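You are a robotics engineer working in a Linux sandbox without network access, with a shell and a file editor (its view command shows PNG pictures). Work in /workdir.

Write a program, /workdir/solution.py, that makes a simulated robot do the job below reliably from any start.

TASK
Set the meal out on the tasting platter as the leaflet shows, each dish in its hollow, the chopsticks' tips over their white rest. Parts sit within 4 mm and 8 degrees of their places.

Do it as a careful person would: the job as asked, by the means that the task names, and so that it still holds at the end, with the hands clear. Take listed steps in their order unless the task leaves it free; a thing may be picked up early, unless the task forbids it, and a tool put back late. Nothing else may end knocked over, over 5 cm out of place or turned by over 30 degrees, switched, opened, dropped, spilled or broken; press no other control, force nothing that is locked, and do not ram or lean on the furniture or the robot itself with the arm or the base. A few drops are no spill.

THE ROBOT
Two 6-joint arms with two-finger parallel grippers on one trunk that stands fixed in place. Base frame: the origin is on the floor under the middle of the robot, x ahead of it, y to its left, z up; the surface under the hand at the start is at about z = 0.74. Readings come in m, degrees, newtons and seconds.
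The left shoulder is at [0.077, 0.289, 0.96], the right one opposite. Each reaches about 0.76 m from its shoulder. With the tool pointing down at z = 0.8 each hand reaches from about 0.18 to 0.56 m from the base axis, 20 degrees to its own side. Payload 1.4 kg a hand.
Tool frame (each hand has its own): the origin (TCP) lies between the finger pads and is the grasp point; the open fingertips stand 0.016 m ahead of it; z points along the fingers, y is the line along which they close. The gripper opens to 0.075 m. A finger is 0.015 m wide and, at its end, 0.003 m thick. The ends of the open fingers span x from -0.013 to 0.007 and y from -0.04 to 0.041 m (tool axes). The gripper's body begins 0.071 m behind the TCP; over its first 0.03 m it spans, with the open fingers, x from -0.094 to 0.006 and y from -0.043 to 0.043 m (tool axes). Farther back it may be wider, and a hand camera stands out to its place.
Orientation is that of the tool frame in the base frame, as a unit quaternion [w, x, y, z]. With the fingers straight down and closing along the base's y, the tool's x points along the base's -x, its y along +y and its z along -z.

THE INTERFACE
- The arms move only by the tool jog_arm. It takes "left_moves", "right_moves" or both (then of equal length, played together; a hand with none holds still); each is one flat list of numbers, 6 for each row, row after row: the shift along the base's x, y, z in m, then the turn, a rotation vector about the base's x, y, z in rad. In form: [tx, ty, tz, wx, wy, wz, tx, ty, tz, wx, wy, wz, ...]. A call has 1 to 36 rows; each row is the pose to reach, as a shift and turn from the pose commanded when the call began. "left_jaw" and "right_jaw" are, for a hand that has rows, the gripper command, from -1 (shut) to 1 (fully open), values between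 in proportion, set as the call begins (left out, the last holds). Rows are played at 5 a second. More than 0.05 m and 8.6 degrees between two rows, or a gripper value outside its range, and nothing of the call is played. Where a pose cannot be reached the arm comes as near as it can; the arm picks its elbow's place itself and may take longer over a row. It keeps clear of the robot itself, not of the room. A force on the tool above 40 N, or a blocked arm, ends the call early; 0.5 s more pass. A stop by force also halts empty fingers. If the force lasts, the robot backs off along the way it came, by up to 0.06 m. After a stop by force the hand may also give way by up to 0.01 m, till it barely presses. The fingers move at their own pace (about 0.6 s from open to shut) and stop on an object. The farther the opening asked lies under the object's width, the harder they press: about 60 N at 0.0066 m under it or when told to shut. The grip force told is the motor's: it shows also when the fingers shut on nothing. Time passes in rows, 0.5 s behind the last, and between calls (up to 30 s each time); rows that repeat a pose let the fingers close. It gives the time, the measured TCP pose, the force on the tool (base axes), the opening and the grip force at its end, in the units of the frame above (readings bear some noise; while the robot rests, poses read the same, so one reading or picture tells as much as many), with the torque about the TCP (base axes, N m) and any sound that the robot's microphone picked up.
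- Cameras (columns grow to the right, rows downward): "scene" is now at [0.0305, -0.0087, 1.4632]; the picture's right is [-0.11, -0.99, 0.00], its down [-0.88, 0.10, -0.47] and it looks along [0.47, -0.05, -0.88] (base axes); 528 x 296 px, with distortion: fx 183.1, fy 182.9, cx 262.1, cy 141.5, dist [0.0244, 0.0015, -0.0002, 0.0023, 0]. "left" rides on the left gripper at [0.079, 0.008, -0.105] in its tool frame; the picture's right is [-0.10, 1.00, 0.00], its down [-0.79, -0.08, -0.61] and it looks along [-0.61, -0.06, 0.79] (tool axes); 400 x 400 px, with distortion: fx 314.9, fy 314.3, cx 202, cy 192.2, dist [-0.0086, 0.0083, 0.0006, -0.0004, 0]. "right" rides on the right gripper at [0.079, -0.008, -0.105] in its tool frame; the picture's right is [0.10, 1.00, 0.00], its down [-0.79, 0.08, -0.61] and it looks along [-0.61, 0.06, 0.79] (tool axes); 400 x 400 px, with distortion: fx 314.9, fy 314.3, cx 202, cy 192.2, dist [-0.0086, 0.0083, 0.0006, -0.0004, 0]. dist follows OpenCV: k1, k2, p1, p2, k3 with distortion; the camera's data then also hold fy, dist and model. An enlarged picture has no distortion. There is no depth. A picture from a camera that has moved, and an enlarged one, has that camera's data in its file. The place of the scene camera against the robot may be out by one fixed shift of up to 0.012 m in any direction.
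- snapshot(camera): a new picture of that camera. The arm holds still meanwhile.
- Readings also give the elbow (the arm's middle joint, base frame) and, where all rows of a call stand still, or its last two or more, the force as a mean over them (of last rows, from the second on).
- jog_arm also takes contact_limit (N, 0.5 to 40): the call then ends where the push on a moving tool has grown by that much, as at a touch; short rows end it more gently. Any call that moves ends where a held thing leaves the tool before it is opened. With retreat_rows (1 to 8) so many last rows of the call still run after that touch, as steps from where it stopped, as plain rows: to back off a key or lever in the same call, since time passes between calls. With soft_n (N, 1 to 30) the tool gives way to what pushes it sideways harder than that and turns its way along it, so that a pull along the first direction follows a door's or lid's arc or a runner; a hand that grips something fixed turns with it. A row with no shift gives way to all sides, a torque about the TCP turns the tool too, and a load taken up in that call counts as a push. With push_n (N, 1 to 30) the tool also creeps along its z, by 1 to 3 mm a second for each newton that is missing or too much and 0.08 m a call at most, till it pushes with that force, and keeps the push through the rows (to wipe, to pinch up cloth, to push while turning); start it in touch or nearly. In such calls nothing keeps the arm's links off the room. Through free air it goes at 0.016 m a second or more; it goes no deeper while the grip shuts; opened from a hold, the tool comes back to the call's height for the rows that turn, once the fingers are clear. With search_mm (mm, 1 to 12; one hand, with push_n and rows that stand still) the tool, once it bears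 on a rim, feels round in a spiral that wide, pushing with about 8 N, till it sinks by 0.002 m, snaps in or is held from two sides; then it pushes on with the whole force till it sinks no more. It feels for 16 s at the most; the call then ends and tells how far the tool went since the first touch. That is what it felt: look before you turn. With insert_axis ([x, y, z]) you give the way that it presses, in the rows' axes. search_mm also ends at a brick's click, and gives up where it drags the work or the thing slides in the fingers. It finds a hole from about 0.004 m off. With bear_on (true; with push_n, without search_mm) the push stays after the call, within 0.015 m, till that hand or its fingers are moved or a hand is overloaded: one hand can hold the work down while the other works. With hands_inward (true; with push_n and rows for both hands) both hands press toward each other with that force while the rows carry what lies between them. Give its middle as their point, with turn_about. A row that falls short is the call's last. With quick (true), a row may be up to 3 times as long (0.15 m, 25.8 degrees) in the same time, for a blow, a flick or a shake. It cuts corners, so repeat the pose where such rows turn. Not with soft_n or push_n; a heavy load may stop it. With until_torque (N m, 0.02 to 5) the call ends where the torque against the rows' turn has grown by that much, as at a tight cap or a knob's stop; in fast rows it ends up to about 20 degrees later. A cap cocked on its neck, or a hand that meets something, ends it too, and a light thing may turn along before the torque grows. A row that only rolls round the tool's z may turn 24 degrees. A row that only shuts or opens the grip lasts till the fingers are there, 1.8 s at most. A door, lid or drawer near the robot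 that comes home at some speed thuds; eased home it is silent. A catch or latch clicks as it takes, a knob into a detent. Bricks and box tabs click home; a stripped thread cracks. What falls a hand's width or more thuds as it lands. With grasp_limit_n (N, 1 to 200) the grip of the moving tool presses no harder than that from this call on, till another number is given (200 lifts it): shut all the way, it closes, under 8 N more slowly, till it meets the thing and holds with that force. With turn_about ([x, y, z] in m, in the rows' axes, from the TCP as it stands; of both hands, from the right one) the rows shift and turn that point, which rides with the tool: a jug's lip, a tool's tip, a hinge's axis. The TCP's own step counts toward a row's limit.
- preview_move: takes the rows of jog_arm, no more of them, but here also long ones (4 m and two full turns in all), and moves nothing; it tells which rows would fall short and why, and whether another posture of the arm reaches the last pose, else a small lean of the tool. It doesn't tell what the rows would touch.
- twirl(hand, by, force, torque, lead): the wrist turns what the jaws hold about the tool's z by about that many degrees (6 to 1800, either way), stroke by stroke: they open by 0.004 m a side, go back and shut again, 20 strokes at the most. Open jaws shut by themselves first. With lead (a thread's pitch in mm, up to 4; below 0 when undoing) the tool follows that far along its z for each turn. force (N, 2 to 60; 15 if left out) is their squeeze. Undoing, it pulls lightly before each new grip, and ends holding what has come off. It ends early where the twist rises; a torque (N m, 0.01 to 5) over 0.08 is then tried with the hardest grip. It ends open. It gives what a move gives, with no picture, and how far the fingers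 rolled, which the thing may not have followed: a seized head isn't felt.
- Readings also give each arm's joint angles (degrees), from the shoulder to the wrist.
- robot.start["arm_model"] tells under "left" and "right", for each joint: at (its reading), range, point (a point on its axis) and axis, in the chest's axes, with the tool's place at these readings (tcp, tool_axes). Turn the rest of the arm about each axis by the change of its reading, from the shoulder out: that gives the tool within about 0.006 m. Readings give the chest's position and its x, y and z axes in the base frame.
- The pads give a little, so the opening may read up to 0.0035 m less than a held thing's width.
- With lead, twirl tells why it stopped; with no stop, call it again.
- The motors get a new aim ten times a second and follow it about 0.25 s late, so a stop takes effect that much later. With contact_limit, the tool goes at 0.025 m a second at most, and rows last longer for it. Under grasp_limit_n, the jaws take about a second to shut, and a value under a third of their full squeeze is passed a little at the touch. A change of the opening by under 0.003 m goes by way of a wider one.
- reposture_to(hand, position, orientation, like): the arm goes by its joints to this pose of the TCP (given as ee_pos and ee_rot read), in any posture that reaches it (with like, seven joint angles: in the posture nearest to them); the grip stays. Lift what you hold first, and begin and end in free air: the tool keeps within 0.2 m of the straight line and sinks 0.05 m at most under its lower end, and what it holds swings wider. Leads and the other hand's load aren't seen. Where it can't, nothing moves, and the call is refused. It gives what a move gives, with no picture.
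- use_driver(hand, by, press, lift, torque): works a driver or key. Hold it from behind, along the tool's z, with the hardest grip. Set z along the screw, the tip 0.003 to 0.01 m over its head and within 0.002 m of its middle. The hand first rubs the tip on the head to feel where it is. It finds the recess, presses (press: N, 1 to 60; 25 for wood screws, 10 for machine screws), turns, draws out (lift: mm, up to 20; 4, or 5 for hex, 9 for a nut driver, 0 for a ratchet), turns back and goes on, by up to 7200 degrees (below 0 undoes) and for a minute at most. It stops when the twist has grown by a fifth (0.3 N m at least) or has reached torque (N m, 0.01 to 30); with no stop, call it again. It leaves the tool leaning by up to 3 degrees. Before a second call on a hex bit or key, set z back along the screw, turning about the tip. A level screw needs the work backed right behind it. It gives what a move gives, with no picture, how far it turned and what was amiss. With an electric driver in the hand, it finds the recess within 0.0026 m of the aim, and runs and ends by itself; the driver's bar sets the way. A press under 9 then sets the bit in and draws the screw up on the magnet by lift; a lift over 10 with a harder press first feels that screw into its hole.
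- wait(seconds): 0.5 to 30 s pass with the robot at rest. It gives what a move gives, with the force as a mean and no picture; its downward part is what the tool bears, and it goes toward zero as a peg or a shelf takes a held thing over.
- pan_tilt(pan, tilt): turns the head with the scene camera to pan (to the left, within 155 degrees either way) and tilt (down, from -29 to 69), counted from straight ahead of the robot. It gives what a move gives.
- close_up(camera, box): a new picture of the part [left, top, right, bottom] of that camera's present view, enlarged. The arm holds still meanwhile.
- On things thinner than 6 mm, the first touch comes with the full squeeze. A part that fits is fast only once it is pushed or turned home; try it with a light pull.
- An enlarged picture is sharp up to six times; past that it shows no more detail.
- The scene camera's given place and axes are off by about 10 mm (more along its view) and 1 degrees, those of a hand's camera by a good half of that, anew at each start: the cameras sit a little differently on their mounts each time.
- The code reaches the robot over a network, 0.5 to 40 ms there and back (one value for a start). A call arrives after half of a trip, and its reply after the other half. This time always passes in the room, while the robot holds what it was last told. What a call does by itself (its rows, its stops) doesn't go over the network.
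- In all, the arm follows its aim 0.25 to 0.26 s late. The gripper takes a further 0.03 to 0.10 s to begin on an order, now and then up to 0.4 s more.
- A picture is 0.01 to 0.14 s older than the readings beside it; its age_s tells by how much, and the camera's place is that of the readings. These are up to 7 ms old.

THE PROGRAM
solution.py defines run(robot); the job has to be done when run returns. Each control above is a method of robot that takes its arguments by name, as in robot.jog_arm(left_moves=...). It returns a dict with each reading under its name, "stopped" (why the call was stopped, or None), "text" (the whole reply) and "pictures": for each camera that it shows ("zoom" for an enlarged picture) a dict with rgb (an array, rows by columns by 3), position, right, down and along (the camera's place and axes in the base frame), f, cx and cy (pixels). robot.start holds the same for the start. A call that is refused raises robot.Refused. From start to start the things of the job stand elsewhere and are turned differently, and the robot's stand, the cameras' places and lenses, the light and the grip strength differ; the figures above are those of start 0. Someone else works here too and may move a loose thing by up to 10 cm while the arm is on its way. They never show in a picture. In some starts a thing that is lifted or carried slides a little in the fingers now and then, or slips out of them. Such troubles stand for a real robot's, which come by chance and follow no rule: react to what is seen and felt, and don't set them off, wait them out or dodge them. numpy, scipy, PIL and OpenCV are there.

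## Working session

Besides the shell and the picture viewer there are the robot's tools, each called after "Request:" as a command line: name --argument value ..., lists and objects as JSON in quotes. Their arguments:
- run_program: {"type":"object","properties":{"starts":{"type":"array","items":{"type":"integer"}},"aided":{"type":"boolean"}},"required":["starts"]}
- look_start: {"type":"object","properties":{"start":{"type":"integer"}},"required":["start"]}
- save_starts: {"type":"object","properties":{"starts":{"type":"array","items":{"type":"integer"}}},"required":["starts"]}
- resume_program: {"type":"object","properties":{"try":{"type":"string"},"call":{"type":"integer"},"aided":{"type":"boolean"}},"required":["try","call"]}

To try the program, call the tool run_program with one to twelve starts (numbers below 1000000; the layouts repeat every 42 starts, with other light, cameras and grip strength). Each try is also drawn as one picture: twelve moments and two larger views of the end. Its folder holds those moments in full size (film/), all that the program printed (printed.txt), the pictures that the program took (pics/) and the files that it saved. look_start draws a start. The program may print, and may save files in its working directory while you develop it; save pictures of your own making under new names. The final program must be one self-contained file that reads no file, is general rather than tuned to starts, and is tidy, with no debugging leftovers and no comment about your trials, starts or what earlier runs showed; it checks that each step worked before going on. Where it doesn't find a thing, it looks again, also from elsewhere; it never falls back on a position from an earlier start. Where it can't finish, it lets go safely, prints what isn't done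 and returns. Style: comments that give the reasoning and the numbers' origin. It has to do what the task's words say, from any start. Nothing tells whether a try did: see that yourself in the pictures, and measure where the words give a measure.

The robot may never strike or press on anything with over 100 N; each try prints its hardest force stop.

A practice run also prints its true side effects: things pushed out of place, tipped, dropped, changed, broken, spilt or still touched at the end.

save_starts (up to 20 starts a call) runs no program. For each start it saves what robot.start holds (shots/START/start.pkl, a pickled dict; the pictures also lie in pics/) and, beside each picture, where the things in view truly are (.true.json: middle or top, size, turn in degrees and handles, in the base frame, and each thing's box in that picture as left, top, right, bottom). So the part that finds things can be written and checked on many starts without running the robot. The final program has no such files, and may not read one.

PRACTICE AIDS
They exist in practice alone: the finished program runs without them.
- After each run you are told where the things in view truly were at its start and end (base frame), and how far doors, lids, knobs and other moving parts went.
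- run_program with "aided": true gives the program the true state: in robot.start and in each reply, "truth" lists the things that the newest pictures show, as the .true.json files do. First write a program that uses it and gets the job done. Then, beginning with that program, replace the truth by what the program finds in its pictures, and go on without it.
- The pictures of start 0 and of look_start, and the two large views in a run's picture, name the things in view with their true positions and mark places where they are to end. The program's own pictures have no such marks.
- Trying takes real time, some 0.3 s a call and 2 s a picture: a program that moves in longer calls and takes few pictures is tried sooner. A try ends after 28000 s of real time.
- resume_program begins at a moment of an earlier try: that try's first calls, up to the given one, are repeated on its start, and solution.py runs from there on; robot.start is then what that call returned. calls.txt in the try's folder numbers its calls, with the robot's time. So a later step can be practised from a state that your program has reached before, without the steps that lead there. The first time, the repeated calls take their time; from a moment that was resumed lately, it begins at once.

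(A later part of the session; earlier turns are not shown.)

```bash
cd /workdir && cat src/75_planner.py src/90_job.py
```

```text
# ---------------------------------------------------------------- planning

def hand_points():
    """Points on the hand's surface in the tool frame, and how far each moves with the opening."""
    z = np.array([16, 10, 3, -5, -14, -26, -40, -55, -70]) * MM
    x0, x1, thick = (np.interp(-z, -FINGER[:, 0], column) for column in FINGER[:, 1:].T)
    finger = np.array([(x, y, z[i]) for i in range(len(z)) for x in np.linspace(x0[i], x1[i], 3 + i // 3)
                       for y in ((0, thick[i]) if i < 4 else (thick[i],))])
    body = np.array([(x, y, z) for x in (-0.094, -0.06, -0.025, 0.008) for y in (-0.05, 0, 0.05) for z in (-0.07, -0.1)])
    wrist = np.concatenate([0.042 * ring(6) + (-TCP_OFFSET, 0, z) for z in (-0.14, -0.19, -0.25)])
    # The camera is a cube of 22 mm behind its lens, on a stalk; it sits 8 mm off to either side.
    camera = np.concatenate([apply(camera_mount(side), box_corners(0.011, 0.011, -0.026, -0.004)) for side in SIDE])
    stalk = np.array([(x, 0, -0.11) for x in (0.03, 0.055)])
    rigid = np.concatenate([body, wrist, camera, stalk])
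    points = np.concatenate([finger, finger * (1, -1, 1), rigid])
    return points, np.outer(np.r_[np.full(len(finger), 0.5), np.full(len(finger), -0.5), np.zeros(len(rigid))], (0, 1, 0))


HAND_POINTS, HAND_SPREAD = hand_points()
TRAY_RIM = 0.011
LIFT = 0.045                              # the hand comes and goes upright over this height


def hand_at(poses, opening):
    return apply(poses, HAND_POINTS + HAND_SPREAD * np.asarray(opening)[..., None, None])


def opening_for(kind, hold, taking):
    """Wide enough to go over a thing whose place is known to some millimetres, or to let it go."""
    spare = 0.016 if taking and kind is not STICK else 0.012 if taking else 0.009
    return np.minimum(kind.width(hold) + spare, FULL_OPENING)


class Planner:
    """Rates tool poses by reach and by room, and chooses arms and holds."""

    def __init__(self, calibration, world):
        self.cal, self.world = calibration, world

    def rate(self, side, poses, openings, blocks):
        """The cost of working at each pose; infinite where it is out of reach or there is no room."""
        shape, poses = poses.shape[:-2], poses.reshape(-1, 4, 4)
        openings = np.broadcast_to(openings, shape).ravel()
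        q = self.cal.joints(side, poses)
        margin = np.minimum(joint_margin(q), joint_margin(self.cal.joints(side, shift(z=LIFT) @ poses)))
        costs, ok = np.full(len(poses), np.inf), margin > 0
        if ok.any():
            room = clearance(hand_at(poses[ok], openings[ok]), blocks)
            cost = 3 * np.clip(1 - room / (9 * MM), 0, 1) ** 2 + 1.5 * np.clip(1 - margin[ok] / (14 * DEG), 0, 1) ** 2
            costs[ok] = np.where(room > 1.5 * MM, cost + 0.1 * (q[ok, 5] / (60 * DEG)) ** 2, np.inf)
        return costs.reshape(shape)

    def picks(self, side, thing, pose):
        """For each of the kind's holds, the best way to take the thing at this pose: costs and holds."""
        kind = thing.kind
        ways, way_costs = kind.pick_ways
        holds = ways @ kind.holds[:, None]
        costs = self.rate(side, pose @ holds, opening_for(kind, holds, True), self.world.blocks(thing))
        costs += way_costs + kind.hold_costs[:, None]
        best = np.arange(len(holds)), costs.argmin(1)
        return costs[best], holds[best]

    def puts(self, side, thing, holds, goal, any_yaw=False, near=None):
        """For each hold, the best way to put the thing down at the goal: costs and its poses."""
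        kind = thing.kind
        ways, way_costs = kind.put_ways
        if any_yaw and not kind.round:
            ways, way_costs = turn("z", np.arange(24) * 15 * DEG), np.zeros(24)
        poses = goal @ ways @ holds[:, None]
        costs = self.rate(side, poses, opening_for(kind, holds, False)[:, None], self.world.blocks(thing))
        # The flatter the camera looks over the platter, the less well it measures.
        costs += way_costs + (0 if any_yaw else 1) * ((np.pi - tilt_of(poses)) / (30 * DEG)) ** 2
        if near is not None:
            costs += np.linalg.norm((poses - near)[..., :3, :3], axis=(-2, -1))
        return costs.min(1), goal @ ways[costs.argmin(1)]

    def direct(self, thing, pose, goal, sides=tuple(SIDE)):
        """The cheapest way to bring a thing from a pose to its goal with one hold: cost, arm, hold."""
        best = (np.inf, None, None)
        for side in sides:
            costs, holds = self.picks(side, thing, pose)
            ok = np.isfinite(costs)
            if ok.any():
                costs[ok] += self.puts(side, thing, holds[ok], goal)[0]
                if costs.min() < best[0]:
                    best = (costs.min(), side, holds[costs.argmin()])
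        return best

    def relay(self, side, thing, hold, goal, spots):
        """A spot to set a held thing down from where it can be taken anew: cost and its pose there."""
        best, tried = (np.inf, None), 0
        for spot in spots:
            cost, pose = (value[0] for value in self.puts(side, thing, hold[None], spot, any_yaw=True))
            if np.isfinite(cost) and not self.world.crowded(thing, pose):
                cost += self.direct(thing, pose, goal)[0]
                best, tried = min(best, (cost, pose), key=lambda option: option[0]), tried + 1
                if best[0] < 1.5 or tried == 12:
                    break
        return best

    def choose(self, thing, goal):
        """The arm and hold to take a thing with: straight to its goal, or else by way of a relay."""
        best = self.direct(thing, thing.pose, goal)
        if best[0] > RELAY_COST + 1:
            spots = self.world.spots(thing, goal)
            for side in SIDE:
                costs, holds = self.picks(side, thing, thing.pose)
                for i in np.argsort(costs)[:2]:
                    if costs[i] + RELAY_COST < best[0]:
                        cost = costs[i] + RELAY_COST + self.relay(side, thing, holds[i], goal, spots)[0]
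                        best = min(best, (cost, side, holds[i]), key=lambda option: option[0])
        return best


RELAY_COST = 2.5


class World:
    """What stands on the table."""

    def __init__(self, calibration):
        self.cal, self.things, self.fixtures = calibration, [], []
        self.free_spots = np.zeros((0, 3))

    def blocks(self, but=None):
        platter = self.cal.platter()
        blocks = [block(platter, *PLATTER_HALF, TABLE + PLATTER_TOP),
                  block(platter @ shift(WOODEN_REST_X, REST_ROW), 0.008, 0.026, TABLE + WOODEN_REST_TOP)]
        return blocks + self.fixtures + [thing.block for thing in self.things if thing is not but]

    def crowded(self, thing, pose):
        hull = apply(pose, thing.kind.hull)
        return clearance(hull + (0, 0, 0.012), self.blocks(thing)[1:]) < 0.011

    def spots(self, thing, goal):
        """Level places to set a thing down for a while, those nearest to a handy one first."""
        r = thing.kind.half_y if thing.kind is STICK else max(thing.kind.halves)
        flats = np.array([(x, y, PLATTER_TOP) for x in (-0.145, -0.115, -0.085, 0.015, 0.125, 0.145) for y in (-0.084,)])
        spots = np.concatenate([apply(self.cal.platter(), flats), self.free_spots])
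        handy = (goal[:3, 3] + (0.35, goal[1, 3], TABLE)) / 2
        return shift(*spots[np.argsort(np.linalg.norm(spots - handy, axis=1))].T)


# ---------------------------------------------------------------- the job

GRIP_FORCE = 12.0                         # ample for 100 g, and gentle on food
# Views of the platter that turn every joint: yaw from the bearing, pitch, lean, distance.
CALIBRATION_VIEWS = [(0, 0, 0, 0.33), (-45, 0, 0, 0.28), (45, 0, 0, 0.28), (0, 25, 0, 0.30),
                     (0, 0, 20, 0.26), (0, 0, -20, 0.26), (-75, 0, 0, 0.24), (75, 0, 0, 0.24), (0, 35, 0, 0.2)]


def parked(side):
    """Out of the scene camera's way and of the other arm's."""
    return shift(0.14, 0.53 * SIDE[side], 1.0) @ pointing(70 * DEG * SIDE[side])


def raised(pose, height):
    return shift(z=height) @ pose


class Job:
    def __init__(self, robot):
        self.cal = Calibration()
        self.arms = {side: Arm(robot, side, self.cal) for side in SIDE}
        self.eyes = Eyes(robot, self.cal, self.arms)
        self.world = World(self.cal)
        self.planner = Planner(self.cal, self.world)
        self.sight = Sight(self.eyes, self.world)

    # ------------------------------------------------ getting about

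    def travel(self, arm, pose, thing=None, hold=None):
        """Up as far as the things on the way call for, round the shoulder, and down to the pose."""
        points = HAND_POINTS + HAND_SPREAD * arm.opening
        if thing:
            points = np.r_[points, apply(inv(hold), thing.kind.hull)]
        blocks, here = self.world.blocks(thing), arm.pose
        for z in np.arange(min(here[2, 3], pose[2, 3]), 1.01, 0.01):
            start, end = (raised(T, max(z - T[2, 3], 0)) for T in (here, pose))
            way = self.cal.tool(arm.side, arm.joints(arc(arm.side, start, end)), arm.slack)
            near = np.linalg.norm(start[:3, 3] - end[:3, 3]) < 0.03
            if clearance(apply(way, points), blocks).min() > (4 if near else 12) * MM:
                break
        else:
            raise Trouble(f"the {arm.side} hand has no free way")
        if start[2, 3] > here[2, 3] + 2 * MM:
            arm.line(start)
        arm.swing(end, 0.13 if thing else 0.2)
        if end[2, 3] > pose[2, 3] + 2 * MM:
            arm.line(pose, 0.06)

    def park(self, *sides):
        for side in sides:
            arm = self.arms[side]
            if np.linalg.norm(arm.miss(parked(side))) > 0.05:
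                self.travel(arm, parked(side))

    def use(self, side):
        self.park(*(other for other in SIDE if other != side))
        return self.arms[side]

    # ------------------------------------------------ getting ready

    def calibrate(self, side):
        arm, seen, tips = self.use(side), 0, 0
        middle = self.cal.platter()[:3, 3] + (0, 0.03 * SIDE[side], PLATTER_TOP)
        for yaw, pitch, lean, distance in CALIBRATION_VIEWS:
            axes = pointing(bearing_of(side, middle) + yaw * DEG, pitch * DEG, lean * DEG)
            pose = viewing(side, middle, distance, axes)
            if joint_margin(self.cal.joints(side, pose)) < 0 or (pose[2, 3] < TABLE + 0.1 and seen < 3):
                continue
            self.travel(arm, pose)
            picture = self.eyes.take(side)
            if seen < 2:
                self.eyes.balance_on_wood(picture)
            tips += self.eyes.fit_fingertips(picture)
            seen += self.eyes.fit_platter(picture, hunt=seen < 5).good
        self.note("calibrated", side, seen, tips)

    # ------------------------------------------------ taking a thing

    def take(self, arm, thing, hold):
        """Returns the hold that the thing truly is in."""
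        kind = thing.kind
        opening = opening_for(kind, hold, True)
        arm.jaw(FULL_OPENING, rows=1)
        self.travel(arm, raised(thing.pose @ hold @ shift(z=-0.02), 0.09 if kind is STICK else LIFT))
        self.sight.locate(thing, arm, 10 * MM)
        arm.jaw(opening, rows=1)
        self.travel(arm, raised(thing.pose @ hold, kind.rise))
        self.sight.locate(thing, arm, 2 * MM)
        grasp = thing.pose @ hold
        if not np.isfinite(self.planner.rate(arm.side, grasp[None], opening, self.world.blocks(thing))[0]):
            self.note("tight grasp")
        if np.linalg.norm(arm.miss(grasp)[:2]) > 3 * MM:
            arm.line(raised(grasp, kind.rise), 0.04)
        arm.line(raised(grasp, 5 * MM), 0.04)
        for _ in range(3):
            arm.line(grasp, 0.02)
            self.note("at grasp", arm.miss(grasp) * 1e3)
            if abs(arm.miss(grasp)[2]) < 2.2 * MM:
                break
        if arm.miss(grasp)[2] > 5 * MM:
            raise Trouble(f"the fingers do not get down beside the {kind.name}")
        arm.jaw(0, rows=7, grasp_limit_n=GRIP_FORCE)
        self.note("grip", arm.opening, arm.reply[arm.side + "_grip_force"])
        hold = squared(kind, inv(thing.pose) @ arm.pose)
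        if abs(arm.opening - 2 * min(kind.halves if kind is not REST else [kind.width(hold) / 2])) > 6 * MM:
            raise Trouble(f"the fingers did not close on the {kind.name}")
        arm.line(raised(arm.pose, 0.02), 0.04)
        return self.sight.in_hand(thing, arm, hold)

    # ------------------------------------------------ putting it down

    def put(self, arm, thing, hold, goal, any_yaw=False):
        """Set the held thing down at the goal, which is given on the platter."""
        kind = thing.kind

        def target(near):
            cost, pose = self.planner.puts(arm.side, thing, hold[None], self.cal.platter() @ goal, False, near)
            if not np.isfinite(cost[0]):
                raise Trouble(f"the {kind.name} cannot be put down as it is held")
            return pose[0]

        pose = target(None)
        self.travel(arm, raised(pose @ hold, 0.017), thing, hold)
        for _ in range(4):
            hold = self.sight.in_hand(thing, arm, hold)
            pose = target(arm.pose)

            def miss():
                return (arm.pose @ inv(hold) - pose)[:3, 3]

            arm.line(raised(pose @ hold, 0.008), 0.02)
            self.note("over", miss() * 1e3)
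            if np.linalg.norm(miss()[:2]) < 1.6 * MM:
                arm.line(raised(pose @ hold, -0.0015), 0.015, learn=False)
                self.note("down", miss() * 1e3)
                if miss()[2] > 1.5 * MM:
                    arm.line(raised(pose @ hold, -0.003), 0.015, learn=False)
                    self.note("down again", miss() * 1e3)
                if np.linalg.norm(miss()[:2]) < 2.2 * MM and miss()[2] < 2.5 * MM:
                    break
            arm.line(raised(pose @ hold, 0.017), 0.04)
        else:
            arm.line(raised(pose @ hold, -0.001), 0.015, learn=False)
        thing.pose = self.cal.platter() @ goal @ nearest_turn(kind, inv(self.cal.platter() @ goal) @ pose)
        self.let_go(arm, kind)

    def let_go(self, arm, kind):
        arm.jaw(min(arm.opening + 0.011, FULL_OPENING))
        arm.line(raised(arm.pose, kind.rise + 0.005), 0.04)

    def serve(self, thing, place):
        kind = thing.kind
        for _ in range(5):
            goal = self.cal.platter() @ place
            cost, side, hold = self.planner.choose(thing, goal)
            self.note("---", kind.name, cost, side)
            if not np.isfinite(cost):
                raise Trouble(f"the {kind.name} is out of reach")
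            arm = self.use(side)
            hold = self.take(arm, thing, hold)
            direct = self.planner.puts(side, thing, hold[None], goal)[0][0]
            detour, spot = (np.inf, None) if direct < RELAY_COST + 0.5 else \
                self.planner.relay(side, thing, hold, goal, self.world.spots(thing, goal))
            if direct <= detour + RELAY_COST:
                self.put(arm, thing, hold, place)
            else:
                self.note("relay", direct, detour, spot[:3, 3])
                self.put(arm, thing, hold, inv(self.cal.platter()) @ spot)
            arm.jaw(FULL_OPENING, rows=1)
            arm.line(raised(arm.pose @ shift(z=-0.015), 0.06 if kind is STICK else 0.015))
            self.sight.locate(thing, arm, 2 * MM)
            off, turned = self.offset(thing, place)
            self.note("put", off * 1e3, turned / DEG)
            if np.linalg.norm(off) < 2.8 * MM and turned < 5 * DEG:
                thing.place = place
                return

    def offset(self, thing, place):
        """How far a thing is from a place on the platter: the shift of its middle, and the turn."""
        error = inv(self.cal.platter() @ place) @ thing.pose
        error = error @ inv(nearest_turn(thing.kind, error))
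        middle = np.array([0, 0, thing.kind.height / 2, 1])
        turned = untwist(error)[3:] * (thing.kind is not STICK, 1, not thing.kind.round)
        return (error @ middle - middle)[:3], np.linalg.norm(turned)

    def run(self):
        for side, arm in self.arms.items():
            arm.swing(parked(side))
        self.eyes.aim_head()
        self.eyes.find_platter()
        self.sight.survey()
        for side in ("left", "right"):
            self.calibrate(side)
        for step in STEPS:
            step = list(step)
            while step:
                options = [(self.planner.direct(thing, thing.pose, self.cal.platter() @ place)[0], i, j)
                           for i, (kind, place) in enumerate(step)
                           for j, thing in enumerate(self.world.things) if thing.kind is kind and thing.place is None]
                _, i, j = min(options)
                try:
                    self.serve(self.world.things[j], step.pop(i)[1])
                except Trouble as trouble:
                    self.note("TROUBLE", trouble)
                    self.recover()
        self.park(*SIDE)


def nearest_turn(kind, pose):
    return kind.turns[np.abs(wrap(yaw_of(kind.turns) - yaw_of(pose))).argmin()]


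def squared(kind, hold):
    """The hold after the pads have centred the thing and turned a flat side toward them."""
    closing = hold[:2, 1]
    if not kind.round:
        hold = turn("z", -wrap(np.arctan2(closing[1], closing[0]), np.pi / 2)) @ hold
    closing = unit(hold[:3, 1] * (1, 1, 0))
    return shift(*-closing * (closing @ (hold @ (*PAD_MIDDLE, 1))[:3])) @ hold
```

```bash
cd /workdir && cat x3.py xrec.py build.py tile.py dbg.py
```

```text
NAMES={'nori':SUSHI['nori'],'cucumber':SUSHI['cucumber'],'sesame':SUSHI['sesame'],'lasagne':LASAGNE,'peanut':POT,'mint':ROLL,'small':COOKIE,'red':STICK}
def kind_of(t): return REST if t['name']=='chopstick rest' else NAMES.get(t['name'].split()[0]) if 'tray' not in t['name'] else None
LOG=open('log.txt','w'); DATA=[]
def note(*a): print(*[np.round(x,3) if isinstance(x,(float,np.ndarray)) else x for x in a],file=LOG,flush=True)
class Sight:
    def __init__(s,eyes,world): s.eyes=eyes; s.world=world; s.cal=eyes.cal; s.robot=eyes.robot; s.first=True
    def truth(s): return s.robot.log[-1][2].get('truth',[])
    def keep(s,tag,pic,thing=None,arm=None,guess=None):
        DATA.append(dict(tag=tag,call=len(s.robot.log)-1,data=list(s.robot.log[-1][2]['pictures'].values())[0],pose=pic.pose,name=pic.name,gains=s.eyes.gains[pic.name],kind=thing and thing.kind.name,guess=guess,tool=arm and arm.pose,opening=arm and arm.opening,truth=s.truth(),platter=s.cal.platter()))
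    def survey(s):
        T={}
        for y0,y1 in((0.62,0.1),(0.25,-0.25),(-0.1,-0.62)):
            for x0,x1 in((0.17,0.47),(0.42,0.8)):
                pic=s.eyes.zoom(np.array([(x,y,z) for x in(x0,x1) for y in(y0,y1) for z in(TABLE,TABLE+.04)])); s.keep('tile',pic)
                for t in s.truth(): T[t['name'],tuple(t['centre'])]=t
        T=list(T.values()); w=s.world; pl=[t for t in T if 'platter' in t['name']][0]
        if s.first:
            P=s.cal.platter(); s.cal.learn_values(lambda x:x[...,:2],np.array(pl['centre'][:2]),0.0004) 
            w.things=[Thing(kind_of(t),upright(*t['centre'][:2],t['centre'][2]-kind_of(t).height/2,t['yaw']*DEG)) for t in T if kind_of(t)]
            st=[t for t in w.things if t.kind is STICK]; H=st[0].pose.copy(); H[:3,3]=(st[0].pose[:3,3]+st[-1].pose[:3,3])/2; H=H@shift(0.015)
            w.fixtures=[block(H@shift(x),0.008,0.026,TABLE+0.024) for x in(-.055,.055)]+[block(H,.065,.026,TABLE+.008),block(shift(pl['centre'][0]+.30,pl['centre'][1]),.08,.24,1.0)]
            for t in w.things:
                if t.kind is STICK and t is st[1]: continue
                pic=s.eyes.zoom(apply(t.pose,box_corners(t.kind.half_x+.025,t.kind.half_y+.025,0,0.04))); s.keep('zoom',pic,t,None,t.pose)
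            s.first=False
        else:
            for t in w.things: t.pose=s.true_pose(t,t.pose,T)
    def true_pose(s,thing,guess,T=None):
        k=thing.kind; c=[t for t in (T or s.truth()) if kind_of(t) is k]
        if not c: note('no truth'); return guess
        mid=(guess@[0,0,k.height/2,1])[:3]; t=min(c,key=lambda t:np.linalg.norm(t['centre']-mid))
        note('   truth-guess',(t['centre']-mid)*1e3,'yaw',wrap(t['yaw']*DEG-yaw_of(guess),2*np.pi/len(k.turns))/DEG,'tilt',t['tilt'])
        yaw=yaw_of(guess)+(0 if k.round else wrap(t['yaw']*DEG-yaw_of(guess),2*np.pi/len(k.turns)))
        return upright(*t['centre'][:2],t['centre'][2]-k.height/2,yaw)
    def look(s,arm,held=None):
        pic=s.eyes.take(arm.side)
        for t in s.world.things: pic.hide(held[1] if held and t is held[0] else t.hull)
        f=s.eyes.fit_platter(pic)
        if len(f.hits)>40: note('   platter',f.good,f.share,f.hits.sum())
        return pic
    def locate(s,thing,arm,sigma):
        pic=s.look(arm); s.keep('locate',pic,thing,arm,thing.pose); new=s.true_pose(thing,thing.pose)
        far=np.linalg.norm(new[:3,3]-thing.pose[:3,3])>0.02; thing.pose=new
        if far: raise Trouble('moved')
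    def in_hand(s,thing,arm,hold):
        pic=s.look(arm,(thing,apply(arm.pose@inv(hold),thing.kind.hull))); guess=arm.pose@inv(hold); s.keep('held',pic,thing,arm,guess)
        new=s.true_pose(thing,guess); new[:3,:3]=guess[:3,:3]; new[:3,3]+=np.array([0,0,thing.kind.height/2])-guess[:3,2]*thing.kind.height/2
        return inv(new)@arm.pose
def recover(s):
    for a in s.arms.values():
        if a.pose[2,3]<0.9:
            a.jaw(min(a.opening+0.012,0.075)); a.line(raised(a.pose,0.05))
    s.park(*SIDE); s.sight.survey()
Job.note=staticmethod(note); Job.recover=recover
def run(robot):
    import traceback
    robot=Rec(robot); job=Job(robot)
    try: job.run(); job.sight.survey(); pic=job.eyes.zoom(apply(job.cal.platter(),box_corners(.2,.14,0,.05))); job.sight.keep('final',pic)
    except Exception: note(traceback.format_exc()); print(traceback.format_exc()[-600:])
    finally: pickle.dump(DATA,open('data.pkl','wb'))
import pickle
np.set_printoptions(precision=2,suppress=True,linewidth=200)
class Rec:
    """records every call"""
    def __init__(s,r): s.r=r; s.start=r.start; s.Refused=r.Refused; s.log=[]
    def __getattr__(s,n):
        def f(**k):
            o=getattr(s.r,n)(**k); s.log.append((n,k,o)); return o
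        return f
import sys,glob
def core(upto='99'): return "".join(open(f).read() for f in sorted(glob.glob('/workdir/src/[0-9]*.py')) if f.split('/')[-1][:2]<=upto)
if __name__=="__main__":
    extra="".join(open(f).read() for f in sys.argv[2:])
    open('/workdir/solution.py','w').write((core(sys.argv[1])+extra).rstrip()+"\n")
import sys, cv2, numpy as np
def tile(files, out, cols=2, scale=1.0):
    ims=[cv2.imread(f) if isinstance(f,str) else (np.ascontiguousarray(f[...,::-1]) if f.ndim==3 else f) for f in files]
    ims=[cv2.resize(i,None,fx=scale,fy=scale,interpolation=cv2.INTER_CUBIC if scale>1 else cv2.INTER_AREA) if scale!=1 else i for i in ims]
    h=max(i.shape[0] for i in ims); w=max(i.shape[1] for i in ims)
    rows=(len(ims)+cols-1)//cols
    o=np.zeros((rows*h,cols*w,3),np.uint8)
    for k,i in enumerate(ims):
        if i.ndim==2: i=cv2.cvtColor(i,cv2.COLOR_GRAY2BGR)
        o[(k//cols)*h:(k//cols)*h+i.shape[0],(k%cols)*w:(k%cols)*w+i.shape[1]]=i
    cv2.imwrite(out,o)
if __name__=="__main__":
    tile(sys.argv[4:],sys.argv[1],int(sys.argv[2]),float(sys.argv[3]))
import numpy as np, cv2
from tile import tile
def draw_fit(fit, k=0, scale=2):
    e=fit.edges[k]; pic=e.picture
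    im=cv2.resize(np.uint8(pic.raw),None,fx=scale,fy=scale,interpolation=cv2.INTER_CUBIC)
    n0=sum(len(x.local) for x in fit.edges[:k])
    P=pic.project(e.local@fit.pose[:3,:3].T+fit.pose[:3,3]) if False else e.pixels
    for p,h in zip(P,fit.hits[n0:]):
        cv2.circle(im,tuple(int(v) for v in np.round((p+0.5)*scale-0.5)),1,(0,255,0) if h else (255,0,255),-1)
    return im
def draw_pts(pic,pts,scale=2,im=None,col=(0,255,255)):
    if im is None: im=cv2.resize(np.uint8(pic.raw),None,fx=scale,fy=scale,interpolation=cv2.INTER_CUBIC)
    for p in pic.project(pts): cv2.circle(im,tuple(int(v) for v in np.round((np.clip(p,-9999,9999)+0.5)*scale-0.5)),1,col,-1)
    return im
def plot(series,size=(500,300),title=''):
    W,H=size; im=np.full((H,W,3),255,np.uint8)
    X=np.concatenate([s[0] for s in series]); Y=np.concatenate([s[1] for s in series])
    x0,x1,y0,y1=X.min(),X.max()+1e-9,Y.min(),Y.max()+1e-9
    cols=[(0,0,200),(200,0,0),(0,150,0),(200,120,0),(150,0,150),(0,150,150)]
    for k,(x,y) in enumerate(series):
        p=np.c_[(np.array(x)-x0)/(x1-x0)*(W-20)+10,H-10-(np.array(y)-y0)/(y1-y0)*(H-35)].astype(np.int32)
        cv2.polylines(im,[p],False,cols[k%6],1)
        for q in p: cv2.circle(im,tuple(int(v) for v in q),2,cols[k%6],-1)
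    cv2.putText(im,f'{title} x {x0:.2f}..{x1:.2f} y {y0:.2f}..{y1:.2f}',(5,15),0,0.45,(0,0,0),1); cv2.rectangle(im,(0,0),(W-1,H-1),(128,128,128))
    return im
```

Request:
run_program --starts '[1]' --aided true

```text
start 1: the program ran to its end; ended at 1296 s after 1030 calls; force stops 0; side effects: none; picture: runs/010_start1/film.png
truly, at the start (base frame, m): tasting platter middle [0.471, 0.057, 0.76], turned -85.0 degrees; nori sushi piece middle [0.516, 0.338, 0.756], turned -40.0 degrees; cucumber sushi piece middle [0.464, 0.412, 0.756], turned 31.0 degrees; sesame sushi piece middle [0.614, 0.364, 0.752], turned 50.0 degrees; sesame sushi piece middle [0.276, 0.283, 0.752], turned -40.0 degrees; nori sushi piece middle [0.316, 0.478, 0.752], turned 35.0 degrees; cucumber sushi piece middle [0.25, 0.377, 0.752], turned -102.0 degrees; lasagne square middle [0.449, -0.216, 0.762], turned 104.0 degrees; peanut sauce pot middle [0.359, -0.331, 0.76], turned -66.0 degrees; mint summer roll middle [0.636, -0.23, 0.758], turned -160.0 degrees; small cookie sandwich middle [0.571, -0.426, 0.757], turned -3.0 degrees; chopstick rest middle [0.24, -0.062, 0.751], turned -170.0 degrees; red chopstick middle [0.277, 0.062, 0.761], turned -90.0 degrees; red chopstick middle [0.301, 0.062, 0.761], turned -90.0 degrees; chopstick holder middle [0.289, 0.047, 0.751], turned -90.0 degrees; sushi tray middle [0.45, 0.36, 0.745], turned -90.0 degrees
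truly, at the end (base frame, m): tasting platter middle [0.471, 0.057, 0.76], turned -85.0 degrees; nori sushi piece middle [0.439, 0.189, 0.771], turned -56.0 degrees; cucumber sushi piece middle [0.442, 0.136, 0.771], turned -25.0 degrees; sesame sushi piece middle [0.451, 0.029, 0.771], turned 5.0 degrees; sesame sushi piece middle [0.447, 0.081, 0.771], turned -70.0 degrees; nori sushi piece middle [0.456, -0.025, 0.771], turned -41.0 degrees; cucumber sushi piece middle [0.461, -0.079, 0.771], turned -71.0 degrees; lasagne square middle [0.526, 0.185, 0.777], turned -175.0 degrees; peanut sauce pot middle [0.534, 0.11, 0.774], turned 20.0 degrees; mint summer roll middle [0.541, 0.026, 0.777], turned -86.0 degrees; small cookie sandwich middle [0.548, -0.07, 0.776], turned 34.0 degrees; chopstick rest middle [0.381, 0.09, 0.77], turned -85.0 degrees; red chopstick middle [0.397, 0.051, 0.78], turned -85.0 degrees; red chopstick middle [0.3, 0.062, 0.761], turned -90.0 degrees; sushi tray middle [0.45, 0.36, 0.745], turned -90.0 degrees
```

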